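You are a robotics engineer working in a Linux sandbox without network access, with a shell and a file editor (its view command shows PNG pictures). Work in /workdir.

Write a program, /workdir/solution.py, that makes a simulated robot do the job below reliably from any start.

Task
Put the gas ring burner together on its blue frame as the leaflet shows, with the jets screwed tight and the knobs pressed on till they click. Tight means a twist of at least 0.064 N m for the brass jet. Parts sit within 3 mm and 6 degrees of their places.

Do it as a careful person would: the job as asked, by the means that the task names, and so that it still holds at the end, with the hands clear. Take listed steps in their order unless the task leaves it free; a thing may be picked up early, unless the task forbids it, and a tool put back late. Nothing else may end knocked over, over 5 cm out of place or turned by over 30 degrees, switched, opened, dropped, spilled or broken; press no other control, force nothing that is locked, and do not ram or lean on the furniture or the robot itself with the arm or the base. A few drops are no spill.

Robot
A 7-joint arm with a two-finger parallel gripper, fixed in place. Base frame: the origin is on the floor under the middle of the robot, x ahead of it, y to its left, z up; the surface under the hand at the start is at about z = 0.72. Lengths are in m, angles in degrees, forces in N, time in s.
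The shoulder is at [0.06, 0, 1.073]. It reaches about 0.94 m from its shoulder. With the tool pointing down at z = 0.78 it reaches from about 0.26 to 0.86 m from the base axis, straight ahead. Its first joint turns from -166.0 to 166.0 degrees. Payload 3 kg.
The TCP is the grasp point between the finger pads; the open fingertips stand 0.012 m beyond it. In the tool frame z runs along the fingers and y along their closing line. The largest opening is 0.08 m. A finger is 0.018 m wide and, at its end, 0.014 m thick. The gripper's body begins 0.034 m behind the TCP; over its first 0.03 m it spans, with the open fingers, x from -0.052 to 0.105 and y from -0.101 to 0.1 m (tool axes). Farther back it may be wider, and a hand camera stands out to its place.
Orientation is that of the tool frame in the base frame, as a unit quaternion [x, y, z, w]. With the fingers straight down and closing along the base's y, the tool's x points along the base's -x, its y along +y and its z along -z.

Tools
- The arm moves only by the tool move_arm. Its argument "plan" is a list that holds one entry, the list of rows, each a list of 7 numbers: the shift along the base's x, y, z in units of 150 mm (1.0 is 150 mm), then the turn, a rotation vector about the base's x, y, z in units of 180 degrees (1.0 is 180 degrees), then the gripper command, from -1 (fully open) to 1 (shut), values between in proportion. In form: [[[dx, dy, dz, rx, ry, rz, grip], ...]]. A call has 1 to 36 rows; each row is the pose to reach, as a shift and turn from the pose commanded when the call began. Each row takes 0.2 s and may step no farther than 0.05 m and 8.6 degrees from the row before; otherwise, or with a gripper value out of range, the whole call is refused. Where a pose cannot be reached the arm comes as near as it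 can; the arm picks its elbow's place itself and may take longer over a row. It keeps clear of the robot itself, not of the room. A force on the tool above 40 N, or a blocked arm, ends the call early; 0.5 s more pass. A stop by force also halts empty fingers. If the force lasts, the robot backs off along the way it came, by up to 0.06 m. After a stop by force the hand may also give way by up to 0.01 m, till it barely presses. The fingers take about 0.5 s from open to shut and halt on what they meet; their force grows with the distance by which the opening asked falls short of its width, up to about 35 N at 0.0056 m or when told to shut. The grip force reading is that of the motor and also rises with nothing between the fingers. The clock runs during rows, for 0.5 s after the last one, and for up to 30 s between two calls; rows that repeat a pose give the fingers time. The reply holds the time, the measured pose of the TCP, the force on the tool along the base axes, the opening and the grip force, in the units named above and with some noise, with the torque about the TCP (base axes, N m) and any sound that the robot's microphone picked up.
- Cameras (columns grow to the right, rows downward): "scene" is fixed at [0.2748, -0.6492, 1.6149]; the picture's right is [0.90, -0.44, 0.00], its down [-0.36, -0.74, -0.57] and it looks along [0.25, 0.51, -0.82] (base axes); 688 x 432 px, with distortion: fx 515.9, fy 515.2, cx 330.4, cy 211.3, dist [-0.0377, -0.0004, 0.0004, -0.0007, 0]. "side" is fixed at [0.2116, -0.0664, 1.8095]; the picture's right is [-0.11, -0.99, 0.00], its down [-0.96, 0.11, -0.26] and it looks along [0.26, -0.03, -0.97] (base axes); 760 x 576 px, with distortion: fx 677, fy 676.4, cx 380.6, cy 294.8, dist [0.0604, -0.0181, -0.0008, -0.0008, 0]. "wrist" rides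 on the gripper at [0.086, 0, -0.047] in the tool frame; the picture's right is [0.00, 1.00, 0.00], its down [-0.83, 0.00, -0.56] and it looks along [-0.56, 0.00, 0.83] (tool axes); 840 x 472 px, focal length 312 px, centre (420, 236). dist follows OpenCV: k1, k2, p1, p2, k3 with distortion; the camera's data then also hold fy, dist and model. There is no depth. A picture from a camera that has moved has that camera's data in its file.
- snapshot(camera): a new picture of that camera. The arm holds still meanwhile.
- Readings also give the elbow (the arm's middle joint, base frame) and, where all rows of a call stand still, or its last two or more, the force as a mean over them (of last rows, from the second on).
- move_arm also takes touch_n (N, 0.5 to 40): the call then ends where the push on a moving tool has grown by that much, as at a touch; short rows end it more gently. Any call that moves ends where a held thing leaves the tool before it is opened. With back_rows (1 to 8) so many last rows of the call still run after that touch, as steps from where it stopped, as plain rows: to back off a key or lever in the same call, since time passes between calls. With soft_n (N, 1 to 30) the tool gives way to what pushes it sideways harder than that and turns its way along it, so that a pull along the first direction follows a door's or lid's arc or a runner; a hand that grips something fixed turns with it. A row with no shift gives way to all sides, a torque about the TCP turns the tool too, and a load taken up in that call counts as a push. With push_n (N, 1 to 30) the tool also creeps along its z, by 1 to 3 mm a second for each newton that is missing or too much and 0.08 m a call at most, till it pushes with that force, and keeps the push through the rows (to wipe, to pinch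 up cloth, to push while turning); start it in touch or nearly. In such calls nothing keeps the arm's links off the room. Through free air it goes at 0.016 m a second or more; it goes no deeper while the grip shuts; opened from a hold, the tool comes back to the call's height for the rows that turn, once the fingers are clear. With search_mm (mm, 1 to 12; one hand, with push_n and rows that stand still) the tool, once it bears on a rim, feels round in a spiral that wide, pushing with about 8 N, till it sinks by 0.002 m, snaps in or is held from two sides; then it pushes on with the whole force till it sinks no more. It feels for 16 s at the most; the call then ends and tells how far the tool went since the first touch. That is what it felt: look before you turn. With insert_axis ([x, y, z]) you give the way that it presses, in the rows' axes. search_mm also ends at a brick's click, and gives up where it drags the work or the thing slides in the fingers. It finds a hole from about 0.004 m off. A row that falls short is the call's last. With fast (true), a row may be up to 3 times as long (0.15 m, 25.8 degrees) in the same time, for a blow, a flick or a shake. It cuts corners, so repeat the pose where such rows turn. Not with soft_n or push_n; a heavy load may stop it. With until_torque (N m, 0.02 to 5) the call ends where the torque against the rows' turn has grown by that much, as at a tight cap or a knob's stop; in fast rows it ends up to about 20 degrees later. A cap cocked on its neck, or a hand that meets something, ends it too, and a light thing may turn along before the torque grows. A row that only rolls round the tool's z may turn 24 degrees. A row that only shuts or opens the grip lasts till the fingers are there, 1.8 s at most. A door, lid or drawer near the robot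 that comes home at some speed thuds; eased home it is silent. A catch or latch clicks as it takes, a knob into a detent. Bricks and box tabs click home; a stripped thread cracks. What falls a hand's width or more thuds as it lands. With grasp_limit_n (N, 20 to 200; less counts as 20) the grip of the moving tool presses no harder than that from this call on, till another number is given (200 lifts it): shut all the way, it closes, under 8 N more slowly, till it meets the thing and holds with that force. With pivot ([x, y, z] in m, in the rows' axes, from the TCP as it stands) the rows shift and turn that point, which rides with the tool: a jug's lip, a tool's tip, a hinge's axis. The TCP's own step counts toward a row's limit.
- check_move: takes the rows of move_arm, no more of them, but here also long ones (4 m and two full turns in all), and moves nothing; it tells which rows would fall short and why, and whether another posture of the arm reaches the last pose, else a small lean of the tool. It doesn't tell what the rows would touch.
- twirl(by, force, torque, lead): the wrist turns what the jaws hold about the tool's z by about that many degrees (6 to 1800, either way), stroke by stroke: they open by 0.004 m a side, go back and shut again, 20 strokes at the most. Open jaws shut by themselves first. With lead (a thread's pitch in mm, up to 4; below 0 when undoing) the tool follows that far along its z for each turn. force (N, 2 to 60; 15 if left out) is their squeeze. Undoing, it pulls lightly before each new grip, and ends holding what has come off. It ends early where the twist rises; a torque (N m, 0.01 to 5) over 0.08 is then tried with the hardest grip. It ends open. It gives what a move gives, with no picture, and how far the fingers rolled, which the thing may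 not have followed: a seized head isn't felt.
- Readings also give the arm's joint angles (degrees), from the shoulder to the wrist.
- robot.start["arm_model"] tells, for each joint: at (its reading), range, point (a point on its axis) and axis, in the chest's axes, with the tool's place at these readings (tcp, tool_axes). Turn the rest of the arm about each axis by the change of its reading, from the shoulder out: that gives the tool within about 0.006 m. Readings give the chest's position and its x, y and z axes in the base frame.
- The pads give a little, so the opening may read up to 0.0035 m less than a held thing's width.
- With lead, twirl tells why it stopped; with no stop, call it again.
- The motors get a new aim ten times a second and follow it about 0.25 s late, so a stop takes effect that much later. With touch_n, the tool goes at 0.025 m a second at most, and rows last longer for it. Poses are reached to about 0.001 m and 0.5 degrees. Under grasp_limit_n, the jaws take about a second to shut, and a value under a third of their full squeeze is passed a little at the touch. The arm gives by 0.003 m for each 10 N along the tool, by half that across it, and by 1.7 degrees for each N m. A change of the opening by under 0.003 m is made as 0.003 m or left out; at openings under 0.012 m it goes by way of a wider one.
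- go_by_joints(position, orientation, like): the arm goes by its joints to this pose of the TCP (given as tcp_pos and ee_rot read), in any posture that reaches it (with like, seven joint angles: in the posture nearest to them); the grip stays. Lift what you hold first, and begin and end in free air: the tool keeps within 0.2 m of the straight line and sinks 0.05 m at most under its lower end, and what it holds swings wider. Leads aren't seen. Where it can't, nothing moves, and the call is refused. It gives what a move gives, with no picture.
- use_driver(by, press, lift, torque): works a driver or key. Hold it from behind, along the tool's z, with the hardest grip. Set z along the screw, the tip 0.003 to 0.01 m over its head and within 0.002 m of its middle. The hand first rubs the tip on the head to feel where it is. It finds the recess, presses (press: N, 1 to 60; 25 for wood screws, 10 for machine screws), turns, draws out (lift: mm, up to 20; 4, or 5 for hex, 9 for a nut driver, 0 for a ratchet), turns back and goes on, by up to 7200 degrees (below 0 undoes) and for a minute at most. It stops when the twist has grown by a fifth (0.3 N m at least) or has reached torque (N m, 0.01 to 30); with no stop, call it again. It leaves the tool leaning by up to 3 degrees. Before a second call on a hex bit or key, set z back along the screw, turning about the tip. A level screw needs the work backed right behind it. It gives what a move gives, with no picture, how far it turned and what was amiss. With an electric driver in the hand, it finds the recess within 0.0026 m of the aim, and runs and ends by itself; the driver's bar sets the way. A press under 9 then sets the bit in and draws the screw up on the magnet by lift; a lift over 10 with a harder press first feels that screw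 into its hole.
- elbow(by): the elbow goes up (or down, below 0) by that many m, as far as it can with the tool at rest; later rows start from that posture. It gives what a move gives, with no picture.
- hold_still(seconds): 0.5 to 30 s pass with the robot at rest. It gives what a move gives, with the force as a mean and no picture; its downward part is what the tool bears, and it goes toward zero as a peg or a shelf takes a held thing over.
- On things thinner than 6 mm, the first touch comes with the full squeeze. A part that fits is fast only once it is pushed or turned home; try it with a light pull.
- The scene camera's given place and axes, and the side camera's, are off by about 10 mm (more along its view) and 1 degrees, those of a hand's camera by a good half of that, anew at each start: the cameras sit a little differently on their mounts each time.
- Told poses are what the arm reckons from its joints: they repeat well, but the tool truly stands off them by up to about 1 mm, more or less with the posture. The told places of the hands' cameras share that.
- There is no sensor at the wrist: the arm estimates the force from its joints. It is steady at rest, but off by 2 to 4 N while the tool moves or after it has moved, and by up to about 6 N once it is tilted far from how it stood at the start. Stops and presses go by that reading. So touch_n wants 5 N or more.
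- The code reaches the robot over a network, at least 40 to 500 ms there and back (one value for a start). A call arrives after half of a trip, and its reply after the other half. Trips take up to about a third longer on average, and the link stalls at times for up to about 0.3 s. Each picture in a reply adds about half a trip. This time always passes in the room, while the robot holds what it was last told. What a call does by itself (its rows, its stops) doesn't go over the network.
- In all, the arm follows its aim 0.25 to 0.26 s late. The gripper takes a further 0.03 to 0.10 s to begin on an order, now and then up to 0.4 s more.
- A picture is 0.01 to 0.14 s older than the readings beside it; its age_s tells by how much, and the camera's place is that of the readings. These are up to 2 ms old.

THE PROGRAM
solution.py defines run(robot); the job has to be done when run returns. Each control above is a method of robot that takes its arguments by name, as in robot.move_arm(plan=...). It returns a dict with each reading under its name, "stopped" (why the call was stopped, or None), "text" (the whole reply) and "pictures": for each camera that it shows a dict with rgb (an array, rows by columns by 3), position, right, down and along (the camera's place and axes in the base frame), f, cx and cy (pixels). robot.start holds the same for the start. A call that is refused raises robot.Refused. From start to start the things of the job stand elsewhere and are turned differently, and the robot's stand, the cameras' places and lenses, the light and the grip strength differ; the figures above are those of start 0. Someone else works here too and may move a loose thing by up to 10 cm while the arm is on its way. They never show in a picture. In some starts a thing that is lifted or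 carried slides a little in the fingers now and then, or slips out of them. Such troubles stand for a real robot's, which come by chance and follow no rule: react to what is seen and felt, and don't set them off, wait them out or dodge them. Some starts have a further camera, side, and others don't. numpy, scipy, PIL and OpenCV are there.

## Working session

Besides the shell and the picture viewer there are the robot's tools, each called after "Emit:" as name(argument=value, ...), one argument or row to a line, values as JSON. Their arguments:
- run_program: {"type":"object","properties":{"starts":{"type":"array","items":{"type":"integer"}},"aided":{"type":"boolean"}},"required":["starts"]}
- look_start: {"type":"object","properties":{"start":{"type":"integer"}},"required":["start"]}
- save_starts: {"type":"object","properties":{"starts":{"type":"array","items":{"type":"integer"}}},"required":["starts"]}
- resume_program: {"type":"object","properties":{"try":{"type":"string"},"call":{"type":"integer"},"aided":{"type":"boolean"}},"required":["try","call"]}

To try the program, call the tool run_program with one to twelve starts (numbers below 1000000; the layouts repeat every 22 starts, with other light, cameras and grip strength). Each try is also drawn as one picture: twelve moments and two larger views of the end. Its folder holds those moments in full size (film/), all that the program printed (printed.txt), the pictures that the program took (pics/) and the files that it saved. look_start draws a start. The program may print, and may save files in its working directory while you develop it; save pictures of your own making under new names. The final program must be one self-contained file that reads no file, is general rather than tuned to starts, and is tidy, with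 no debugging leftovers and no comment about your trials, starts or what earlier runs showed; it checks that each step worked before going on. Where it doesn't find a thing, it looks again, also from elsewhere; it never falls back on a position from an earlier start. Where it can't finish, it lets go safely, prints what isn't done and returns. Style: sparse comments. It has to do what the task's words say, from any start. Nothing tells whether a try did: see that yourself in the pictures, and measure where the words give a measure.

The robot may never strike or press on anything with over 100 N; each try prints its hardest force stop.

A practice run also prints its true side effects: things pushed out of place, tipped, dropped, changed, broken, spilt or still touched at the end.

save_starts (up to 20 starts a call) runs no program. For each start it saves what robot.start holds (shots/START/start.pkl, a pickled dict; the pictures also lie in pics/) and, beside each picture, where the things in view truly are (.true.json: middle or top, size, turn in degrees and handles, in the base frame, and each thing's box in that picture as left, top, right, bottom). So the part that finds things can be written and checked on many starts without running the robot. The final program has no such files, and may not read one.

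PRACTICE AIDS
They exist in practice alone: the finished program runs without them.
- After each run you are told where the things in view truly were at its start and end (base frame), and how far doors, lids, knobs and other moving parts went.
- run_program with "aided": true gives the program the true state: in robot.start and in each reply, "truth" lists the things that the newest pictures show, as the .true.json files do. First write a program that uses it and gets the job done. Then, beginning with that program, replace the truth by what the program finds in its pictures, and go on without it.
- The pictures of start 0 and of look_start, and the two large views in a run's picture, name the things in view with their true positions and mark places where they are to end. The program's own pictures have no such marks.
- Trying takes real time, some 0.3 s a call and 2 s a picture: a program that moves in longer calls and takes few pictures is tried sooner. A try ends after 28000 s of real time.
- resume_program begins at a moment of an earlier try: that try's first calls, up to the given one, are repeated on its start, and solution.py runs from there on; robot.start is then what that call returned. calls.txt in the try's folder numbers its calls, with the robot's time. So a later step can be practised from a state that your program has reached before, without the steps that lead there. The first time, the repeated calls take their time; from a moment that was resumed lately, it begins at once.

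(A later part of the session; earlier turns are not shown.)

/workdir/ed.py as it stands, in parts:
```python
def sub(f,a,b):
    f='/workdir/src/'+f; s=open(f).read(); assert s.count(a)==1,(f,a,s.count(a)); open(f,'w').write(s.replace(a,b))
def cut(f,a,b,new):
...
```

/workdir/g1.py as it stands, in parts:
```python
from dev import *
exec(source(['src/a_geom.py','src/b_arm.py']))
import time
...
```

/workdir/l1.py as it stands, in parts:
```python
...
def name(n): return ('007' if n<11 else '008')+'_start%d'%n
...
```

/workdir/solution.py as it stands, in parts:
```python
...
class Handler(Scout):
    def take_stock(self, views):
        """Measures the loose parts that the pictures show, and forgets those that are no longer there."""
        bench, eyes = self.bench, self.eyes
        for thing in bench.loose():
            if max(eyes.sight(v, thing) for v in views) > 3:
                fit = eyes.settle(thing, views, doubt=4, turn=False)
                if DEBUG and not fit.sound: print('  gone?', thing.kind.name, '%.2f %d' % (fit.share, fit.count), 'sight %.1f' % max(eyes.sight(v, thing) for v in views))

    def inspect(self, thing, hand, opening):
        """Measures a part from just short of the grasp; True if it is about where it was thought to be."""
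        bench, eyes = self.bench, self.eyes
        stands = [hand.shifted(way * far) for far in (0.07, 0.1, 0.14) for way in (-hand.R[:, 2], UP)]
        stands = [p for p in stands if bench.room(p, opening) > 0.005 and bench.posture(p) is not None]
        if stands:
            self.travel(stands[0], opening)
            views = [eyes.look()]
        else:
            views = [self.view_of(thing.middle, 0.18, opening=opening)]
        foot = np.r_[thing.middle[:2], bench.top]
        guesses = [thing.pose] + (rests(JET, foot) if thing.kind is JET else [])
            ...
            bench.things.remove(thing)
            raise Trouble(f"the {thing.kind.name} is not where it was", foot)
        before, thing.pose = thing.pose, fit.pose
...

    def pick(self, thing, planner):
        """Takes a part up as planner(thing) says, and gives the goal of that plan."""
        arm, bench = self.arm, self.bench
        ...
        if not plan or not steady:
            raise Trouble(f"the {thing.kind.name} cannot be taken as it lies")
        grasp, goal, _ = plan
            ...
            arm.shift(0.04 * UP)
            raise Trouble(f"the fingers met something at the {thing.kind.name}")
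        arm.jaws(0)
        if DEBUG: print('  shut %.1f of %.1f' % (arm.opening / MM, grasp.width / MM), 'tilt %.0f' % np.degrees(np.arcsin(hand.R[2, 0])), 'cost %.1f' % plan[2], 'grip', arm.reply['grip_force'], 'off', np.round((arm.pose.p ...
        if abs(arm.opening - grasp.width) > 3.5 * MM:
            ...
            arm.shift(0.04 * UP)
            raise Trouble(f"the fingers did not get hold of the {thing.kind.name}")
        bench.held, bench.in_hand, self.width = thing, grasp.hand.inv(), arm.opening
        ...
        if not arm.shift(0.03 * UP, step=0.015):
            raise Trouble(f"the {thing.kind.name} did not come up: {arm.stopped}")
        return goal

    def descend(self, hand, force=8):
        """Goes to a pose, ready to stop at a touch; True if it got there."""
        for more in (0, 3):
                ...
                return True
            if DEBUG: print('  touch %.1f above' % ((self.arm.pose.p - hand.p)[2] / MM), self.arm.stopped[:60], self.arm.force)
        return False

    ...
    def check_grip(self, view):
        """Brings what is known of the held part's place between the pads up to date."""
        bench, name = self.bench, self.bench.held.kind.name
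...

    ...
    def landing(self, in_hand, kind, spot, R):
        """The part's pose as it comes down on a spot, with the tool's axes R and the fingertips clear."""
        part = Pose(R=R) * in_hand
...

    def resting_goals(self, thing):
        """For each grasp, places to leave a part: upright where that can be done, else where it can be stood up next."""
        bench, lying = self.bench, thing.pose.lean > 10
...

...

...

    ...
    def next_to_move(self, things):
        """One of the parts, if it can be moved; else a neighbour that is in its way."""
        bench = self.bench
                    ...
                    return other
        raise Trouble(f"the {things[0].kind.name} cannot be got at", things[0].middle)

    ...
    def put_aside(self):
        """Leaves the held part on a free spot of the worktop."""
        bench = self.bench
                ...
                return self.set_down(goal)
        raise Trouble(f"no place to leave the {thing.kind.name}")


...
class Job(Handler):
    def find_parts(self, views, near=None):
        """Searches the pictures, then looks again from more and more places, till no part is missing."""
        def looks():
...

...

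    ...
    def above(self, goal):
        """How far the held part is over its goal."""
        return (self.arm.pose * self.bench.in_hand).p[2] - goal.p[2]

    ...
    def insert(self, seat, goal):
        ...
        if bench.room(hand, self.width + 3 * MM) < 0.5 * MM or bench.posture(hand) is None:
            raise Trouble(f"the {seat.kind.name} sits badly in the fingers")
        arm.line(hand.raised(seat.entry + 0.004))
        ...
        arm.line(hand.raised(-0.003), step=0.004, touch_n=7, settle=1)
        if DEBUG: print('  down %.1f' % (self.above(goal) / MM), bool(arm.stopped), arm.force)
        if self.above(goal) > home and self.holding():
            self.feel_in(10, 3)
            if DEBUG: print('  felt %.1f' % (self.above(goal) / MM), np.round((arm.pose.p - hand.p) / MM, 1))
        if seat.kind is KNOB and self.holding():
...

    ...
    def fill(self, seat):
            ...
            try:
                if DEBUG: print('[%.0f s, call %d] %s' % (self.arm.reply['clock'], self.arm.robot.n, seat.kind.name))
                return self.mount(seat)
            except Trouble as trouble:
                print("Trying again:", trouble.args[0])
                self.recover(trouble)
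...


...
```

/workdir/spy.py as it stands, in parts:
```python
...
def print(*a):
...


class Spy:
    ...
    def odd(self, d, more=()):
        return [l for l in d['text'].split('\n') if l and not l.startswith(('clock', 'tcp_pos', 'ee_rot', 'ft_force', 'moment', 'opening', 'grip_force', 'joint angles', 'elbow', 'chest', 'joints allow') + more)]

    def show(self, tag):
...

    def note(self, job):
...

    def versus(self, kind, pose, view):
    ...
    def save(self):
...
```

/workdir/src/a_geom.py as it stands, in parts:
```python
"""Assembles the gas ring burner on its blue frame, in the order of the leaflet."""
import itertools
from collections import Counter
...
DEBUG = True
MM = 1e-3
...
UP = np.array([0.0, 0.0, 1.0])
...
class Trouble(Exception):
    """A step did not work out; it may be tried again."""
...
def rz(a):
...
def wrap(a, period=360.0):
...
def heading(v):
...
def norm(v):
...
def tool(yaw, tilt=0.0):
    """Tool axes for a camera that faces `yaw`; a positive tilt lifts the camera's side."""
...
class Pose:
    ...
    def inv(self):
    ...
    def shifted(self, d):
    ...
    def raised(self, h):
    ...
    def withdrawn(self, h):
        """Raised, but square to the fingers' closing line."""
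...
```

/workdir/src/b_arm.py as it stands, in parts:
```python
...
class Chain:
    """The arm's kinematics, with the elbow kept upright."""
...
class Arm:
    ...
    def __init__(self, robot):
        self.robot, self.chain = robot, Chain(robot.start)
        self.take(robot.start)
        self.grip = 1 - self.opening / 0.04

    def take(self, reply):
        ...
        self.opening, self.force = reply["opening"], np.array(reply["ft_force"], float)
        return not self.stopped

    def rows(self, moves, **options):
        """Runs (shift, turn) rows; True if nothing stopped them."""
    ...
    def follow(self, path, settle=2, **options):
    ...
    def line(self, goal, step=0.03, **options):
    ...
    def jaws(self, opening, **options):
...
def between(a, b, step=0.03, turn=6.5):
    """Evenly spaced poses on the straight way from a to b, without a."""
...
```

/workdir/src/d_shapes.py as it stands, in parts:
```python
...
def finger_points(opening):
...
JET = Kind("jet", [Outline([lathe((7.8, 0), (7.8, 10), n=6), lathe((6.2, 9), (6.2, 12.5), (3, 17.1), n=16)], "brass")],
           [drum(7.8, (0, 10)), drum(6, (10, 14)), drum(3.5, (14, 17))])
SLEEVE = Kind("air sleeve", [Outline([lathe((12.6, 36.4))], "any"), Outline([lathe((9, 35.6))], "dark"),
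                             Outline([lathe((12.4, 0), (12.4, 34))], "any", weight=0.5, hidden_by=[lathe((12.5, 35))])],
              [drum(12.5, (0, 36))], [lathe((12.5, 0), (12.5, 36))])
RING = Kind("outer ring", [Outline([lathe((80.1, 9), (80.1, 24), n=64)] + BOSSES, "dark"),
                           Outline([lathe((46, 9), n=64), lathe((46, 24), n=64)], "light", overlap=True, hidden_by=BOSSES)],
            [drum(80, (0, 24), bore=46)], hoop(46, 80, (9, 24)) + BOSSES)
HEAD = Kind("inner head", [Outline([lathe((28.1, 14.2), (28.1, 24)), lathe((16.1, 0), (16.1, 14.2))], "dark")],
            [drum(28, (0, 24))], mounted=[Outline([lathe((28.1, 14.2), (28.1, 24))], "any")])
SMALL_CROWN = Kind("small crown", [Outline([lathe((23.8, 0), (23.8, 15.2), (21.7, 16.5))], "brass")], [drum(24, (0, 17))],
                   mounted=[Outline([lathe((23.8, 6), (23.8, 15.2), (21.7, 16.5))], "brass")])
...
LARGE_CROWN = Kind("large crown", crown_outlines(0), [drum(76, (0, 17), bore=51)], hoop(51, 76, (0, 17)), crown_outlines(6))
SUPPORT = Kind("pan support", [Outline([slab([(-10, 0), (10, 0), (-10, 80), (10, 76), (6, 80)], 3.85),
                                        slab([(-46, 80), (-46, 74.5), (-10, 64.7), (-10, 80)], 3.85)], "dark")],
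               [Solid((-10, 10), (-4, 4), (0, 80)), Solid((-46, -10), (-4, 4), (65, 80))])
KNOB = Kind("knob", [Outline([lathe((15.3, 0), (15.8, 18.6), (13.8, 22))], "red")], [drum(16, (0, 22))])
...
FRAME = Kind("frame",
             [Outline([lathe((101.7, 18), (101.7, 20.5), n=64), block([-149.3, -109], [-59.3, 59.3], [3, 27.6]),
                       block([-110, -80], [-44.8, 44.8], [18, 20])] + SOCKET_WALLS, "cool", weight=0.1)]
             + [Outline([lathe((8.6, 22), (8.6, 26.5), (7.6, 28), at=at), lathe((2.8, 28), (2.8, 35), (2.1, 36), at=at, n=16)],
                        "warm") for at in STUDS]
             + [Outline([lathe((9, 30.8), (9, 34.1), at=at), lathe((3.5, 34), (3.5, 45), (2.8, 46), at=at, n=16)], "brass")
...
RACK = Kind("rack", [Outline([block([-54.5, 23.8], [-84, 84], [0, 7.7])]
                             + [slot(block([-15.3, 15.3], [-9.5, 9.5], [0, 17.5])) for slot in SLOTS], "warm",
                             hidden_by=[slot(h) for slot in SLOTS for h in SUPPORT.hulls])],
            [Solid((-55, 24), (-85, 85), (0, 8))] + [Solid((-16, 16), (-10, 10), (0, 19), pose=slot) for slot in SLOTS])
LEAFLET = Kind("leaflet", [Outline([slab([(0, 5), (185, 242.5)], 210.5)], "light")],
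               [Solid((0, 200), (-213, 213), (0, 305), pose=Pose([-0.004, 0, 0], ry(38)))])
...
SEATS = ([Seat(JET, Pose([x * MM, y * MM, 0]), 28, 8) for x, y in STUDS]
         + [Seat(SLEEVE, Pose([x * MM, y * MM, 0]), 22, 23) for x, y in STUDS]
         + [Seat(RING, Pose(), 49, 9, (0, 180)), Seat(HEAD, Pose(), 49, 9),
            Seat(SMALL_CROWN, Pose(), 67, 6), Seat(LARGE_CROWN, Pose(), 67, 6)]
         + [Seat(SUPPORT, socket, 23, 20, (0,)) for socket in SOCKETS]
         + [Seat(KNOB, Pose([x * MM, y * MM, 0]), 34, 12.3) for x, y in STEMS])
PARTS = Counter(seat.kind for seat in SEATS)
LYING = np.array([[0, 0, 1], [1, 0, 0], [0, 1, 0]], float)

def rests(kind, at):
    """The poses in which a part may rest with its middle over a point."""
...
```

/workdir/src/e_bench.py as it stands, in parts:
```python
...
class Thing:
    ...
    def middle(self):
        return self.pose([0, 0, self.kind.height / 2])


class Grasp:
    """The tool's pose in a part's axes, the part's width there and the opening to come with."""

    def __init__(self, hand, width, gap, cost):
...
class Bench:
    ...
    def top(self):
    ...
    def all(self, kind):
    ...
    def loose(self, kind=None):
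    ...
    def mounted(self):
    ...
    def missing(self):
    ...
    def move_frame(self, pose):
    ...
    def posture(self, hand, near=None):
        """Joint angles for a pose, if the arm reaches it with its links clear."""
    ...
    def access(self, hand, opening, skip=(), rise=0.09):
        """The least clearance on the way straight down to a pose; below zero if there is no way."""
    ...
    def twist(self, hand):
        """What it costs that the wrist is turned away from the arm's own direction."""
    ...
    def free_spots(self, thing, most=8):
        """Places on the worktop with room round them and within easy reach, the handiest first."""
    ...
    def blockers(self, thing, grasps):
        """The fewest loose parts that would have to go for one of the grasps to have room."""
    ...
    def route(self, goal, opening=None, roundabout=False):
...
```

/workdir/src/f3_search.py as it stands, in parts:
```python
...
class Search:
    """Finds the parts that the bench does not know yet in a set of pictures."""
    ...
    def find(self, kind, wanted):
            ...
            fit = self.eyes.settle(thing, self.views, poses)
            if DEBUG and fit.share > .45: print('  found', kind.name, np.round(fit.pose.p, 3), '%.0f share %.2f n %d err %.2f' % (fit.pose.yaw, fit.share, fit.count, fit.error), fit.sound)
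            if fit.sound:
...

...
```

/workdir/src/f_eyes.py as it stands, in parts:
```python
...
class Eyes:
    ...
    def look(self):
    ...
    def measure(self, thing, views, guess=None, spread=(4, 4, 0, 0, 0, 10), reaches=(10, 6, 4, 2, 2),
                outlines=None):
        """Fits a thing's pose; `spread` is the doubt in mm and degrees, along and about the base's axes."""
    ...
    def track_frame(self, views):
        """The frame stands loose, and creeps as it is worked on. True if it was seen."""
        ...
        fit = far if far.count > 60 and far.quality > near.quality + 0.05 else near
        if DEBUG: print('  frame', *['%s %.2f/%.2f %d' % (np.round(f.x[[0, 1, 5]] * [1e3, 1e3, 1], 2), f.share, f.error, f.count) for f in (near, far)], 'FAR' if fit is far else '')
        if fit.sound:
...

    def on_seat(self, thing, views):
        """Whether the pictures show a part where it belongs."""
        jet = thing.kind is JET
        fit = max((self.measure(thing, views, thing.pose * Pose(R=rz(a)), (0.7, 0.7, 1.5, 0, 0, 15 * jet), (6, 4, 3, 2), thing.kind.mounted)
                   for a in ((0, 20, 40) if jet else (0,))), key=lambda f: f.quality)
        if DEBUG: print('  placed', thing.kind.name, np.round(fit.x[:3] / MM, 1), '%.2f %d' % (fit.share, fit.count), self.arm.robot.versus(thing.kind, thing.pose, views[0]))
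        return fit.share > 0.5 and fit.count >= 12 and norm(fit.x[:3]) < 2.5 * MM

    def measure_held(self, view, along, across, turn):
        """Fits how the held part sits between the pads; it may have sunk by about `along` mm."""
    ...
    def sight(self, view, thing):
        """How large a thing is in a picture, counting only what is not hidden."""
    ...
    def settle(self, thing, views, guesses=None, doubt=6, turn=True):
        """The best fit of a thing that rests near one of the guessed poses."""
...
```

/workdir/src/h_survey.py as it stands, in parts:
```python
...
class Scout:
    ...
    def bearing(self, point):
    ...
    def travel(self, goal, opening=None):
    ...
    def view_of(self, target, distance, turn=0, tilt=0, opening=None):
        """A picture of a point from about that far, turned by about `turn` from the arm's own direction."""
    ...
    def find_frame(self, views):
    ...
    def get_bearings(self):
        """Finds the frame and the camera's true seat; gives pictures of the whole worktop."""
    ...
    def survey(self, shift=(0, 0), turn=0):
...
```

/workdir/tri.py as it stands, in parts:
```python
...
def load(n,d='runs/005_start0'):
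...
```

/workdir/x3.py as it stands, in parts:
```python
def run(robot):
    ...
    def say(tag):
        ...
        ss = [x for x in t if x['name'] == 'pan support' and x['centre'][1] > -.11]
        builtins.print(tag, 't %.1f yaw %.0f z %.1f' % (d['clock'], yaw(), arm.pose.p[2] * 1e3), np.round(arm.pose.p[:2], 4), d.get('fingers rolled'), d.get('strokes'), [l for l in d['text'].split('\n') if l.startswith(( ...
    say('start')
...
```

```bash
cd /workdir; cat > src/g_grasps.py <<'E'


# ---------------------------------------------------------------- ways to hold the parts

AROUND = range(0, 360, 15)
LEANS = (0, -10, 10, -20, 20, -30, 30, -40, 42)
# For an upright part: its width, the height of the pinch and how far the fingertips reach under that.
WAISTS = {SLEEVE: (25, 27, 10), HEAD: (56, 20, 6), SMALL_CROWN: (47.6, 12, 4.5), KNOB: (31, 13, 9)}
# For a fallen part: its width and the height of the pinch.
GIRTHS = {JET: (15.2, 5), SLEEVE: (25, 22), HEAD: (56, 19), SMALL_CROWN: (47.6, 10), KNOB: (31, 12)}
# The lean from which a part still rights itself.
RIGHTS_ITSELF = {JET: 28, SLEEVE: 19, HEAD: 12, SMALL_CROWN: 25, KNOB: 28, RING: 4, LARGE_CROWN: 4, SUPPORT: 1.5}


def pinch(point, R, below, x=0.0):
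    """The tool with `point` (mm) at `x` across the pads and the fingers' lowest corner `below` mm under it."""
    depth = 12 * abs(R[2, 2]) + 9 * abs(R[2, 0])
    z = (below - depth - R[2, 0] * x) / R[2, 2]
    return Pose((np.array(point) - R @ [x, 0, z]) * MM, R)


def low_pinch(thing, point, R):
    """The tool in a part's axes, pinching one of its points (mm) with the fingertips just over its lowest."""
    point = thing.pose(np.multiply(point, MM)) / MM
    height = point[2] - thing.pose(thing.kind.points)[:, 2].min() / MM
    return thing.pose.inv() * pinch(point, R, np.clip(height - 1.8, 2.2, 8), -4.9 * R[2, 0])


def both_gaps(hands, width):
    """Each (hand, cost) with a roomy opening and, for tight places, a narrow one."""
    return [Grasp(hand, width, width + play, cost + extra) for hand, cost in hands for play, extra in ((14, 0), (7, 0.2))]


def mounting_grasps(kind):
    """Grasps with which an upright part can be mounted, in its own axes."""
    if kind in (RING, LARGE_CROWN):
        middle, width, z, below = (63, 34, 16, 8) if kind is RING else (63.7, 25, 11, 3.4)
        return both_gaps([(Pose(R=rz(a)) * pinch((0, middle, z), tool(yaw, tilt), below), abs(tilt) / 5)
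                          for a in AROUND for yaw in (0, 180) for tilt in (0, -10, 10, -20)], width)
    if kind is SUPPORT:
        return both_gaps([(pinch((-3, 0, 70), tool(yaw, tilt), 11), abs(tilt) / 10) for yaw in (0, 180) for tilt in LEANS], 8)
    if kind is JET:
        return both_gaps([(pinch((0, 0, 6), tool(yaw), 4.2), 0) for yaw in range(0, 360, 60)], 13.5)
    width, z, below = WAISTS[kind]
    return both_gaps([(pinch((0, 0, z), tool(yaw, tilt), below), abs(tilt) / 10) for yaw in AROUND for tilt in LEANS], width)


def from_above(R):
    return R[2, 2] < -0.62 and abs(R[2, 1]) < 0.6


def handling_grasps(thing):
    """Grasps that will do to move a part or to stand it up, in its own axes."""
    kind, pose = thing.kind, thing.pose

    def hands(point, yaws, tilts, cost=0.0):
        return [(low_pinch(thing, point, tool(yaw, tilt)), cost + abs(tilt) / 50) for yaw in yaws for tilt in tilts]

    if kind is JET and pose.lean < 10:
        return both_gaps(hands((0, 0, 6), pose.yaw + np.arange(0, 360, 60), LEANS), 13.5)
    grasps = [g for g in mounting_grasps(kind) if kind is not JET and from_above(pose.R @ g.hand.R)]
    if pose.lean < 10:
        return grasps
    along = heading(pose.R[:, 2])
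    if kind in GIRTHS:
        width, z = GIRTHS[kind]
        yaws = (along, along + 180) if pose.lean < 170 else AROUND
        grasps += both_gaps(hands((0, 0, z), yaws, (45, 40, 35, 20, 10, 0, -10, -20, -25)), width)
    if kind is JET:
        grasps += both_gaps(hands((0, 0, 8.5), (along + 90, along - 90), LEANS[:6], 1.0), 17)
    if kind is SUPPORT:
        for width, turn, z in ((20, 90, 46), (20, 90, 38), (20, 90, 16), (8, 0, 70), (8, 0, 45), (8, 0, 12)):
            axes = [pose.R @ tool(turn + side, tilt) for side in (0, 180) for tilt in range(-180, 180, 15)]
            grasps += both_gaps([(low_pinch(thing, (0, 0, z), R), abs(z - 46) / 20 + 3 * abs(R[2, 1]))
                                 for R in axes if from_above(R)], width)
    return grasps


def tight_grasps(thing):
    """A close-meshed choice of grasps, for a small part that is hemmed in."""
    ways = [(tool(yaw, tilt), 1 + abs(tilt) / 50) for yaw in range(0, 360, 5) for tilt in range(-30, 46, 5)]
    if thing.kind is JET:
        return [Grasp(low_pinch(thing, (0, 0, 7), R), 16.5, 27, cost) for R, cost in ways]
    if thing.kind not in WAISTS or thing.pose.lean > 10:
        return []
    width, z, below = WAISTS[thing.kind]
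    point = (0, 0, z + 4 * (thing.kind is SLEEVE))
    return [Grasp(pinch(point, R, below, -4.9 * R[2, 0]), width, width + 7, cost) for R, cost in ways]
E
cat > src/i_handle.py <<'E'


# ---------------------------------------------------------------- taking parts up and setting them down

class Handler(Scout):
    def __init__(self, robot):
        super().__init__(robot)
        self.width, self.lost_at, self.setbacks = 0.0, None, 0

    def lose(self, thing, near=None):
        self.lost_at = thing.middle if near is None else near
        self.bench.things.remove(thing)
        return Trouble(f"the {thing.kind.name} is not where it was")

    def take_stock(self, view):
        """Forgets a loose part that the picture should show and does not."""
        for thing in self.bench.loose():
            if self.eyes.sight(view, thing) > 4:
                fit = self.eyes.settle(thing, [view], doubt=4, turn=False)
                if DEBUG and not fit.sound: print('  gone?', thing.kind.name, '%.2f %d' % (fit.share, fit.count), 'sight %.1f' % self.eyes.sight(view, thing), self.arm.robot.versus(thing.kind, thing.pose, view))
                if fit.share < 0.35:
                    raise self.lose(thing)

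    def inspect(self, thing, grasp):
        """Measures a part from just short of the grasp; True if it is about where it was thought to be."""
        bench, eyes, hand = self.bench, self.eyes, thing.pose * grasp.hand
        stands = [hand.shifted(way * far) for far in (0.07, 0.1, 0.14) for way in (-hand.R[:, 2], UP)]
        stands = [p for p in stands if bench.room(p, grasp.gap) > 0.005 and bench.posture(p) is not None]
        if stands:
            self.travel(stands[0], grasp.gap)
            view = eyes.look()
        else:
            view = self.view_of(thing.middle, 0.18, opening=grasp.gap)
        guesses = [thing.pose] + (rests(JET, thing.foot) if thing.kind is JET else [])
        fit = eyes.settle(thing, [view], guesses, turn=False)
        if DEBUG: print('  inspect', thing.kind.name, np.round((fit.pose([0, 0, thing.kind.height / 2]) - thing.middle) / MM, 1), 'share %.2f n %d err %.2f' % (fit.share, fit.count, fit.error), self.arm.robot.versus(thing.kind, fit.pose, view))
        if not fit.sound:
            fit = eyes.settle(thing, [self.view_of(thing.middle, 0.2, 0, 10, 0.08)], guesses, turn=False)
            if DEBUG: print('  again %.2f' % fit.share)
        if not fit.sound:
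            raise self.lose(thing)
        before, thing.pose = thing.pose, fit.pose
        if not self.setbacks:
            self.take_stock(view)
        return norm(before.p - fit.pose.p) < 0.008 and norm(before.R[:, 2] - fit.pose.R[:, 2]) < 0.3

    def still_there(self, thing):
        view = self.eyes.look()
        fit = self.eyes.settle(thing, [view], doubt=2, turn=False)
        if DEBUG: print('  close', np.round((fit.pose.p - thing.pose.p) / MM, 1), '%.2f %d' % (fit.share, fit.count), 'sight %.1f' % self.eyes.sight(view, thing), self.arm.robot.versus(thing.kind, fit.pose, view))
        return not self.eyes.sight(view, thing) or fit.share > 0.5 and norm(fit.pose.p - thing.pose.p) < 3 * MM

    def pick(self, thing, planner):
        """Takes a part up as planner(thing) says, and gives the goal of that plan."""
        plan = planner(thing)
        for wary in (True, True, False, False):
            if not plan:
                break
            steady = self.inspect(thing, plan[0])
            plan = planner(thing)
            if plan and steady:
                grasp, goal, _ = plan
                self.travel((thing.pose * grasp.hand).withdrawn(0.025), grasp.gap)
                if not wary or self.still_there(thing):
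                    self.take(thing, grasp)
                    return goal
        raise Trouble(f"the {thing.kind.name} cannot be taken as it lies")

    def take(self, thing, grasp):
        arm, bench, hand = self.arm, self.bench, thing.pose * grasp.hand
        if not self.descend(hand):
            arm.line(arm.pose.withdrawn(0.04))
            raise Trouble(f"the fingers met something at the {thing.kind.name}")
        arm.jaws(0)
        if DEBUG: print('  shut %.1f of %.1f' % (arm.opening / MM, grasp.width / MM), 'tilt %.0f roll %.0f' % tuple(np.degrees(np.arcsin(hand.R[2, :2]))), 'grip', arm.reply['grip_force'], 'off', np.round((arm.pose.p - hand.p) / MM, 1))
        if abs(arm.opening - grasp.width) > 3.5 * MM:
            arm.jaws(max(grasp.gap, arm.opening + 4 * MM))
            arm.line(arm.pose.withdrawn(0.04))
            raise Trouble(f"the fingers did not get hold of the {thing.kind.name}")
        bench.held, bench.in_hand, self.width = thing, grasp.hand.inv(), arm.opening
        bench.in_hand.p += (arm.pose.inv() * hand).p * [1, 0, 1]
        if not arm.shift(0.03 * UP, step=0.015):
            raise Trouble(f"the {thing.kind.name} did not come up: {arm.stopped}")

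    def descend(self, hand, force=8):
        """Goes to a pose, ready to stop at a touch; True if it got there."""
        for more in (0, 3):
            if self.arm.line(hand, step=0.005, touch_n=force + more) or norm(self.arm.pose.p - hand.p) < 1.2 * MM:
                return True
            if DEBUG: print('  touch %.1f above' % ((self.arm.pose.p - hand.p)[2] / MM), self.arm.stopped[:60], self.arm.force)
        return False

    def holding(self):
        return self.bench.held is not None and self.arm.opening > self.width - 4 * MM

    def check_grip(self, view):
        """Brings what is known of the held part's place between the pads up to date."""
        bench = self.bench
        if not self.holding():
            raise Trouble(f"the {bench.held.kind.name} has slipped out")
        fits = [self.eyes.measure_held(view, *doubt) for doubt in ((0.1, 0.4, 0.3), (4, 0.4, 1), (4, 3, 6))]
        if DEBUG: print('  held', *['%s %.2f/%.2f' % (np.round(f.x[[0, 2, 4]] * [1e3, 1e3, 1], 1), f.share, f.error) for f in fits], self.arm.robot.versus(bench.held.kind, self.arm.pose * bench.in_hand, view))
        best = fits[int(np.argmax([f.quality - penalty for f, penalty in zip(fits, (0, 0.12, 0.25))]))]
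        if best.sound:
            bench.in_hand = best.pose

    def release(self, rise=0.06):
        arm, bench = self.arm, self.bench
        thing, hand = bench.held, arm.pose
        gaps = [self.width + play * MM for play in (12, 8, 5)]
        gap = next((g for g in gaps if bench.room(hand, g) > 2 * MM), self.width + 3.4 * MM)
        thing.pose, bench.held = hand * bench.in_hand, None
        arm.jaws(gap)
        hooked = any(bench.room(hand.raised(h), gap) < 0 for h in (0.008, 0.016, 0.024))
        clear = hand.shifted(-0.025 * hand.R[:, 2]) if hooked else hand.raised(0.016)
        arm.follow(between(arm.pose, clear, 0.008) + between(clear, clear.raised(rise - 0.016)))

    def landing(self, in_hand, kind, spot, R):
        """The part's pose as it comes down on a spot, with the tool's axes R and the fingertips clear."""
        part = Pose(R=R) * in_hand
        low = min(part(kind.points)[:, 2].min() - 0.5 * MM, (finger_points(0.02) @ R.T)[:, 2].min() - 1.6 * MM)
        return Pose([spot[0], spot[1], spot[2] + part.p[2] - low], part.R)

    def resting_goals(self, thing):
        """For each grasp, places to leave a part: upright where that can be done, else where it can be stood up next."""
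        bench, kind = self.bench, thing.kind
        spots, swerves, known = bench.free_spots(thing), range(-180, 180, 30), {}
        standing_ways = [(0, 45)] if kind is SUPPORT else [(0, 40), (180, -20)]

        def can_be_stood(k, along):
            if (k, along) not in known:
                known[k, along] = any(
                    all(bench.access(pinch((0, 0, 7), tool(along + yaw + off, tilt), 5.2).shifted(spots[k]), 0.04, [thing]) > 5 * MM
                        for off in (-12, 12)) for yaw, tilt in standing_ways)
            return known[k, along]

        def goals(grasp):
            in_hand = grasp.hand.inv()
            upright = np.degrees(np.arctan2(in_hand.R[0, 2], -in_hand.R[2, 2]))
            tilts = [t for t in (upright, wrap(upright + 90), wrap(upright - 90)) if -50 < t < 66]
            leans = [(Pose(R=tool(0, t) @ in_hand.R).lean, t) for t in tilts + [48, 42, 35, 30, 20, 10, 0, -10, -20, -25, -28]]
            ways = [(lean / 20, t) for lean, t in leans if lean < RIGHTS_ITSELF[kind]]
            if not ways:
                ways = [min((6 + abs(lean - 90) / 5, t) for lean, t in leans)]
            for cost, k, tilt, swerve in sorted((c + abs(s) / 100 + k / 6, k, t, s)
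                                                for c, t in ways for s in swerves for k in range(len(spots)))[:80]:
                goal = self.landing(in_hand, kind, spots[k], tool(self.bearing(spots[k]) + swerve, tilt))
                if goal.lean < 35 or can_be_stood(k, round(heading(goal.R[:, 2]), -1)):
                    yield cost, goal
        return goals

    def moving_plan(self, thing):
        bench, goals = self.bench, self.resting_goals(thing)
        return bench.plan(thing, handling_grasps(thing), goals) or bench.plan(thing, tight_grasps(thing), goals)

    def next_to_move(self, things):
        """One of the parts, if it can be moved; else a neighbour that is in its way."""
        for thing in things:
            if self.moving_plan(thing):
                return thing
        for thing in things:
            for other in self.bench.blockers(thing, handling_grasps(thing) + tight_grasps(thing)):
                if self.moving_plan(other):
                    return other
        self.lose(things[0])
        raise Trouble(f"the {things[0].kind.name} cannot be got at")

    def set_down(self, goal):
        arm, bench = self.arm, self.bench
        thing, hand = bench.held, goal * bench.in_hand.inv()
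        self.travel(hand.raised(0.02))
        self.check_grip(self.eyes.look())
        if goal.lean < 2:
            hand = goal * bench.in_hand.inv()
        hand = self.landing(bench.in_hand, thing.kind, np.r_[goal.p[:2], bench.top], hand.R) * bench.in_hand.inv()
        self.descend(hand, 7)
        if not self.holding():
            raise Trouble(f"the {thing.kind.name} has slipped out")
        self.release(0.04)
        thing.pose = at_rest(thing.kind, thing.pose, bench.top)

    def put_aside(self):
        """Leaves the held part on a free spot of the worktop."""
        bench = self.bench
        thing, grasp = bench.held, Grasp(bench.in_hand.inv(), self.width / MM, 0, 0)
        for _, goal in self.resting_goals(thing)(grasp):
            hand = goal * grasp.hand
            if bench.access(hand, self.width + 3 * MM) > 0 and bench.route(hand.raised(0.02), roundabout=True):
                return self.set_down(goal)
        raise Trouble(f"no place to leave the {thing.kind.name}")
E
cat > src/j_job.py <<'E'


# ---------------------------------------------------------------- the job

TIGHT = 0.10
HIDDEN_BY = {SLEEVE: RING, RING: LARGE_CROWN, HEAD: SMALL_CROWN}
# A part that is held by its rim would tip if it were rubbed into place, so it is tried at spots round about.
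TRIES = [Pose([x * MM, y * MM, 0], rz(a)) for x, y, a in
         ((0, 0, 0), (0, 0, 0), (0, 0, 1.2), (0, 0, -1.2), (1.2, 0, 0), (-1.2, 0, 0), (0, 1.2, 0), (0, -1.2, 0))]


class Job(Handler):
    def open_seats(self):
        filled = [t.seat for t in self.bench.mounted()]
        return [seat for seat in SEATS if seat not in filled]

    def find_parts(self, views=()):
        """Searches the pictures, then looks again from more and more places, till no part is missing."""
        near, self.lost_at = self.lost_at, None

        def looks():
            yield list(views)
            if near is not None:
                yield [self.view_of(near, 0.27, turn, tilt, 0.08) for turn, tilt in ((-60, 0), (0, 25), (60, 0))]
            for shift, turn in (((0, 0), 0), ((-70, 60), 50), ((40, -50), -50)):
                yield self.survey(shift, turn) + [self.view_of(self.bench.origin([-0.15, 0, 0]), 0.34, turn, 15)]

        for more in looks():
            if more and Search(self.eyes, more).run():
                return

    def mounting_plan(self, thing, seat):
        bench = self.bench
        if thing.pose.lean > 10:
            return None
        poses = [bench.frame.pose * seat.pose * Pose(R=rz(a)) for a in seat.turns]

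        def goals(grasp):
            return sorted([(bench.twist(p * grasp.hand), p) for p in poses], key=lambda g: g[0])

        return bench.plan(thing, mounting_grasps(thing.kind), goals)

    def fetch(self, seats):
        """Takes up a part for one of the seats; gives that seat and the part's pose on it, in the frame's axes."""
        bench, kind = self.bench, seats[0].kind
        for _ in range(10):
            things = sorted(bench.loose(kind), key=lambda t: (t.pose.lean > 10, norm(t.middle - bench.chain.shoulder)))
            if not things:
                raise Trouble(f"no {kind.name} is to be seen")
            on_top = [t for t in bench.loose() if t.foot[2] > bench.top + 0.012 and t.kind is not kind]
            for seat, thing in itertools.product(seats, [] if on_top else things):
                if self.mounting_plan(thing, seat):
                    if kind is RING:
                        self.find_bosses(thing)
                    return seat, bench.frame.pose.inv() * self.pick(thing, lambda part: self.mounting_plan(part, seat))
            self.set_down(self.pick(self.next_to_move(on_top or things), self.moving_plan))
        raise Trouble(f"the {kind.name} cannot be brought to hand")

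    def find_bosses(self, ring):
        views = [self.view_of(ring.middle, 0.2, turn, -15, 0.08) for turn in (-50, 0, 50)]
        fit = self.eyes.settle(ring, views)
        if DEBUG: print('  ring', '%.2f' % fit.share, self.arm.robot.versus(RING, fit.pose, views[0]))
        if not fit.sound:
            raise self.lose(ring)
        ring.pose = fit.pose

    def above(self, goal):
        """How far the held part is over its goal."""
        return (self.arm.pose * self.bench.in_hand).p[2] - goal.p[2]

    def feel_in(self, force, width):
        self.arm.rows([(np.zeros(3), np.zeros(3))] * 3, push_n=force, search_mm=width, insert_axis=[0, 0, -1])
        if DEBUG: self.arm.robot.show('search')

    def insert(self, seat, place, offset):
        """Lowers the held part onto its seat; True if it went in."""
        arm, bench, eyes = self.arm, self.bench, self.eyes
        self.travel((bench.frame.pose * place * bench.in_hand.inv()).raised(seat.entry + 0.012))
        view = eyes.look()
        self.check_grip(view)
        eyes.track_frame([view])
        goal = bench.frame.pose * place
        hand = goal * offset * bench.in_hand.inv()
        if bench.room(hand, self.width + 3 * MM) < 0.5 * MM or bench.posture(hand) is None:
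            raise Trouble(f"the {seat.kind.name} sits badly in the fingers")
        home = {JET: 6 * MM, KNOB: 7 * MM}.get(seat.kind, 1.6 * MM)
        if arm.line(hand.raised(seat.entry + 0.004)):
            arm.line(hand.raised(-0.003), step=0.004, touch_n=7, settle=1)
        if DEBUG: print('  down %.1f' % (self.above(goal) / MM), bool(arm.stopped), arm.force)
        if self.above(goal) > home and self.holding() and seat.kind not in (RING, LARGE_CROWN):
            self.feel_in(10, 3)
            if DEBUG: print('  felt %.1f' % (self.above(goal) / MM), np.round((arm.pose.p - hand.p) / MM, 1))
        if not self.holding():
            raise Trouble(f"the {seat.kind.name} has slipped out")
        if self.above(goal) < home:
            return True
        arm.line(Pose(np.r_[arm.pose.p[:2], hand.p[2] + seat.entry + 0.012], hand.R), step=0.01)
        return False

    def stroke(self, jet):
        """Where the hand starts its strokes on a jet, and how far each may turn with room to spare."""
        bench, centre = self.bench, jet.pose([0, 0, 0.0155])
        rooms = {yaw: bench.room(Pose(centre, tool(yaw)), 0.025, [jet]) for yaw in range(0, 360, 5)}
        ways = []
        for yaw, angle in itertools.product(range(0, 360, 10), (120, 60, 30)):
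            hand = Pose(centre, tool(yaw))
            q = bench.posture(hand)
            if q is not None and bench.chain.range[6, 0] + 20 < q[6] < bench.chain.range[6, 1] - angle - 20:
                room = min(rooms[a % 360] for a in range(yaw - angle - 15, yaw + 20, 5))
                away = abs(q[6] - self.arm.joints[6]) / 1000
                ways += [(min(room / MM, 6) + angle / 40 - away, hand, angle)] * (room > 1 * MM)
        if not ways:
            raise Trouble("there is no room to turn the jet")
        return max(ways, key=lambda way: way[0])[1:]

    def screw(self, jet):
        """Turns a jet that stands on its stud till it is tight; True if it got so."""
        arm, eyes = self.arm, self.eyes
        hand, angle = self.stroke(jet)
        if DEBUG: print('  stroke', angle, 'from %.0f' % (heading(hand.R[:, 1]) - 90))
        self.travel(hand.raised(0.025), 0.024)
        tight, rolled = False, 0
        self.descend(hand)
        while not tight and rolled < 1800:
            arm.take(arm.robot.twirl(by=angle, force=20, torque=TIGHT, lead=1.0))
            if DEBUG: print('   tw', arm.reply.get('fingers rolled'), arm.reply.get('strokes'), '%.0f' % wrap(heading(arm.pose.R[:, 1]) - heading(hand.R[:, 1])), np.round((arm.pose.p - hand.p) / MM, 1), arm.stopped or '')
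            arm.grip = 1 - max(arm.opening, 0.0226) / 0.04
            tight, rolled = "twist" in (arm.stopped or ""), rolled + angle
            if not tight and not arm.line(hand):
                break
        arm.line(arm.pose.raised(0.03), step=0.015)
        self.travel(hand.raised(0.05))
        view = eyes.look()
        eyes.track_frame([view])
        return tight and eyes.on_seat(jet, [view])

    def press(self, knob, clicks):
        """Presses a knob home: first as it is held, then with the shut fingers on its top."""
        arm = self.arm
        self.feel_in(30, 2)
        self.release()
        if arm.clicks == clicks:
            hand = Pose(knob.pose([0, 0, KNOB.height + 0.012]), tool(heading(arm.pose.R[:, 1]) - 90))
            self.travel(hand.raised(0.015), 0.006)
            arm.line(hand.raised(-0.02), step=0.003, touch_n=38)
            arm.line(hand.raised(0.05))
        return arm.clicks > clicks

    def mount(self, seats):
        arm, bench, eyes = self.arm, self.bench, self.eyes
        seat, place = self.fetch(seats)
        thing, kind, clicks = bench.held, seat.kind, arm.clicks
        if not any(self.insert(seat, place, offset) for offset in TRIES[:None if kind in (RING, LARGE_CROWN) else 2]):
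            raise Trouble(f"the {kind.name} does not go in")
        if kind is KNOB:
            fast = self.press(thing, clicks)
        else:
            fast = kind is not JET
            self.release(0.03 if kind is JET else 0.06)
        thing.pose, thing.seat = bench.frame.pose * place, seat
        view = eyes.look()
        eyes.track_frame([view])
        if kind is JET:
            fast = eyes.on_seat(thing, [view], 4 * MM) and any(self.screw(thing) for _ in range(2))
        elif fast and not eyes.on_seat(thing, [view]):
            fast = eyes.on_seat(thing, self.views_of_work())
        if not fast:
            raise self.lose(thing)

    def views_of_work(self):
        middle = self.bench.frame.pose([-0.03, 0, 0.05])
        return [self.view_of(middle, 0.25, turn, 10, 0.08) for turn in (40, -40)]

    def look_over(self):
        """Checks the frame's place, and that the parts in sight that merely rest on it are still there."""
        bench, eyes, views = self.bench, self.eyes, self.views_of_work()
        if not eyes.track_frame(views):
            bench.move_frame(self.find_frame(views)[0].pose)
            eyes.track_frame(self.views_of_work())
            return
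        kinds = {t.kind for t in bench.mounted()}
        for thing in bench.mounted():
            if thing.kind not in (JET, KNOB) and HIDDEN_BY.get(thing.kind) not in kinds and not eyes.on_seat(thing, views):
                raise self.lose(thing)

    def clear_up(self, kind):
        """Gets back to an empty hand and a known bench."""
        arm, bench = self.arm, self.bench
        if self.holding():
            self.put_aside()
        elif bench.held:
            dropped, bench.held = bench.held, None
            self.lose(dropped, np.r_[arm.pose.p[:2], bench.top + 0.02])
        if self.lost_at is not None or not bench.loose(kind):
            self.find_parts()
        if self.setbacks:
            self.look_over()

    def assemble(self):
        while True:
            seats = self.open_seats()
            try:
                if not seats:
                    return self.look_over()
                if DEBUG: print('[%.0f s, call %d] %s' % (self.arm.reply['clock'], self.arm.robot.n, seats[0].kind.name))
                self.clear_up(seats[0].kind)
                self.mount([seat for seat in seats if seat.kind is seats[0].kind])
                self.setbacks = 0
            except (Trouble, self.arm.robot.Refused) as trouble:
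                self.setbacks += 1
                self.patience -= 1
                if self.setbacks > 7 or not self.patience:
                    raise Trouble(trouble)
                print("Trying again:", trouble)

    def let_go(self):
        """Leaves what is held on the worktop, or else as low as it will go, and lifts the hand clear."""
        arm = self.arm
        with contextlib.suppress(Trouble, arm.robot.Refused):
            if self.holding():
                self.put_aside()
        if self.holding():
            arm.line(Pose(np.r_[arm.pose.p[:2], self.bench.top], arm.pose.R), touch_n=7)
            self.release()
        arm.shift(0.08 * UP)


def run(robot):
    if DEBUG: robot = Spy(robot)
    job = Job(robot)
    job.patience = 25
    try:
        views = job.get_bearings()
        if DEBUG: robot.note(job)
        job.find_parts(views)
        job.bench.floor = job.bench.top + 0.06
        job.assemble()
        print("The burner is assembled.")
    except (Trouble, robot.Refused) as trouble:
        job.let_go()
        print(f"Not finished: {trouble}. Still to mount:", ", ".join(seat.kind.name for seat in job.open_seats()))
    finally:
        if DEBUG: robot.save()
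E
cat > /tmp/e.py <<'E'
import sys; sys.path.insert(0,'/workdir')
from ed import *
sub('a_geom.py','import itertools','import contextlib\nimport itertools')
sub('b_arm.py','''        self.robot, self.chain = robot, Chain(robot.start)
''','''        self.robot, self.chain, self.clicks = robot, Chain(robot.start), 0
''')
sub('b_arm.py','''        return not self.stopped
''','''        self.clicks += any(line.startswith("heard") and "snap" in line for line in reply["text"].splitlines())
        return not self.stopped
''')
cut('d_shapes.py','def rests(',None,'''def lying(kind, at, along, side=0):
    """A part on its side with its middle over a point and its top toward `along`."""
    R = rz(along) @ LYING @ rz(side)
    return Pose(at - R[:, 2] * kind.height / 2 - (kind.points @ R[2]).min() * UP, R)


def rests(kind, at):
    """The poses in which a part may be found with its middle over a point."""
    if kind is JET:
        return [lying(kind, at, a) for a in range(0, 360, 45)] + [Pose(at, rz(a)) for a in (0, 20, 40)]
    return [Pose(at)]


def at_rest(kind, pose, top):
    """The pose in which a part comes to rest when it is let go on a level top."""
    if pose.lean < 35:
        return Pose([*pose.p[:2], top], rz(pose.yaw))
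    at = np.r_[pose([0, 0, kind.height / 2])[:2], top]
    return lying(kind, at, heading(pose.R[:, 2]), 180 * (kind is SUPPORT and pose.R[2, 1] < 0))
''')
sub('e_bench.py','''        return self.pose([0, 0, self.kind.height / 2])
''','''        return self.pose([0, 0, self.kind.height / 2])

    @property
    def foot(self):
        return np.r_[self.middle[:2], self.pose(self.kind.points)[:, 2].min()]
''')
sub('f_eyes.py','''    def on_seat(self, thing, views):
        """Whether the pictures show a part where it belongs."""
        jet = thing.kind is JET
        fit = max((self.measure(thing, views, thing.pose * Pose(R=rz(a)), (0.7, 0.7, 1.5, 0, 0, 15 * jet), (6, 4, 3, 2), thing.kind.mounted)
                   for a in ((0, 20, 40) if jet else (0,))), key=lambda f: f.quality)
''','''    def on_seat(self, thing, views, proud=0.0):
        """Whether the pictures show a part where it belongs, or that much higher."""
        jet = thing.kind is JET
        guesses = [thing.pose.raised(proud) * Pose(R=rz(a)) for a in ((0, 20, 40) if jet else (0,))]
        fit = max((self.measure(thing, views, guess, (0.7, 0.7, 1.5, 0, 0, 15 * jet), (6, 4, 3, 2), thing.kind.mounted)
                   for guess in guesses), key=lambda f: f.quality)
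''')
E
python /tmp/e.py; sh mk.sh; cat > p1.py <<'E'
# offline: plan the whole job on true layouts, with routes
from d1 import *
import ld
ld.DEBUG=False
def world(n):
    st=pickle.load(open(f'shots/{n}/start.pkl','rb'))
    class R: start=st
    job=Job(R()); b=job.bench
    kinds={k.name:k for k in [*PARTS,RACK,FRAME,LEAFLET]}
    b.things=[Thing(kinds[k],Pose(p,R)) for k,p,R in pickle.load(open(f'v/world{n}.pkl','rb'))]; b.frame=b.things[0]; b.origin=b.frame.pose
    return job,b
def tilt(h): return round(np.degrees(np.arcsin(h.R[2,0])))
def go(job,goal,op,tag):
    b=job.bench; a=job.arm; r=''
    if not b.route(goal,op): r='!via-'+tag if b.route(goal,op,True) else '!NOWAY-'+tag
    a.pose=goal; q=b.posture(goal)
    if q is not None: a.joints=q
    if op: a.opening=op
    return r
def carry(job,t,p,rise):
    b=job.bench; g=p[0]; h=t.pose*g.hand
    stands = [h.shifted(way * far) for far in (0.07, 0.1, 0.14) for way in (-h.R[:, 2], UP)]
    stands = [s for s in stands if b.room(s, g.gap) > 0.005 and b.posture(s) is not None]
    r=go(job,stands[0],g.gap,'stand') if stands else '!nostand'
    r+=go(job,h.withdrawn(.025),g.gap,'down')
    job.arm.pose=h.raised(.03); job.arm.opening=g.width; b.held,b.in_hand=t,g.hand.inv()
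    r+=go(job,(p[1]*g.hand).raised(rise),None,'carry'); b.held=None
    job.arm.pose=(p[1]*g.hand).raised(.06); job.arm.opening=g.width+.01
    return r
def dry(n):
    job,b=world(n); out=[]; t0=time.time()
    while job.open_seats():
        seats=[s for s in job.open_seats() if s.kind is job.open_seats()[0].kind]; kind=seats[0].kind
        for k in range(10):
            things = sorted(b.loose(kind), key=lambda t: (t.pose.lean > 10, norm(t.middle - b.chain.shoulder)))
            if not things: out.append('unseen'); b.things.append(Thing(kind,b.frame.pose*seats[0].pose)); b.things[-1].seat=seats[0]; break
            ps=((s,t,job.mounting_plan(t,s)) for s in seats for t in things); seat,t,p=next((x for x in ps if x[2]),(None,None,None))
            if p:
                r=carry(job,t,p,seat.entry+.012)
                out.append('%s%s%s'%(kind.name.split()[-1][:2],'(%d)'%tilt(t.pose*p[0].hand) if tilt(t.pose*p[0].hand) else '',r)); t.pose,t.seat=p[1],seat
                if kind is JET:
                    try: h,a=job.stroke(t); out[-1]+='/%d'%a+go(job,h.raised(.025),.024,'stroke')
                    except Trouble: out[-1]+='/NOSTROKE'
                break
            try: t=job.next_to_move(things)
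            except Trouble: out.append('STUCK '+kind.name+str(b.frame.pose.inv()(things[0].pose.p))); b.things.append(things[0]); things[0].seat=seats[0]; things[0].pose=b.frame.pose*seats[0].pose; break
            p=job.moving_plan(t); h=t.pose*p[0].hand
            out.append('%s%s%s%d>%d%s'%('' if t.kind is kind else t.kind.name.split()[-1][:2].upper()+':','up' if p[1].lean<35<t.pose.lean else 'mv','*' if p[0].cost>=1 and p[0].gap-p[0].width<.009 else '',tilt(h),tilt(p[1]*p[0].hand),'[%.0f]'%(b.access(h,p[0].gap)/MM) if b.access(h,p[0].gap)<.004 else '')+carry(job,t,p,.02))
            t.pose=at_rest(t.kind,p[1],b.top)
        else: out.append('LOOP'); break
    print(n,'%.0fs'%(time.time()-t0),' '.join(out),flush=True)
if __name__=='__main__':
    for n in sys.argv[1:]: dry(int(n))
E
export OMP_NUM_THREADS=1; (timeout 550 python p1.py 0 1 2 3 4 5 6 7 8 9 10 > /tmp/a.txt 2>&1 &) ; timeout 550 python p1.py 11 12 13 14 15 16 17 18 19 20 21 > /tmp/b.txt 2>&1; sleep 20; cat /tmp/a.txt /tmp/b.txt
```

```text
Traceback (most recent call last):
  File "/workdir/p1.py", line 53, in <module>
    for n in sys.argv[1:]: dry(int(n))
                           ~~~^^^^^^^^
  File "/workdir/p1.py", line 42, in dry
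    try: h,a=job.stroke(t); out[-1]+='/%d'%a+go(job,h.raised(.025),.024,'stroke')
             ~~~~~~~~~~^^^
  File "<string>", line 1653, in stroke
TypeError: can't multiply sequence by non-int of type 'numpy.bool'
Traceback (most recent call last):
  File "/workdir/p1.py", line 53, in <module>
    for n in sys.argv[1:]: dry(int(n))
                           ~~~^^^^^^^^
  File "/workdir/p1.py", line 42, in dry
    try: h,a=job.stroke(t); out[-1]+='/%d'%a+go(job,h.raised(.025),.024,'stroke')
             ~~~~~~~~~~^^^
  File "<string>", line 1653, in stroke
TypeError: can't multiply sequence by non-int of type 'numpy.bool'
```

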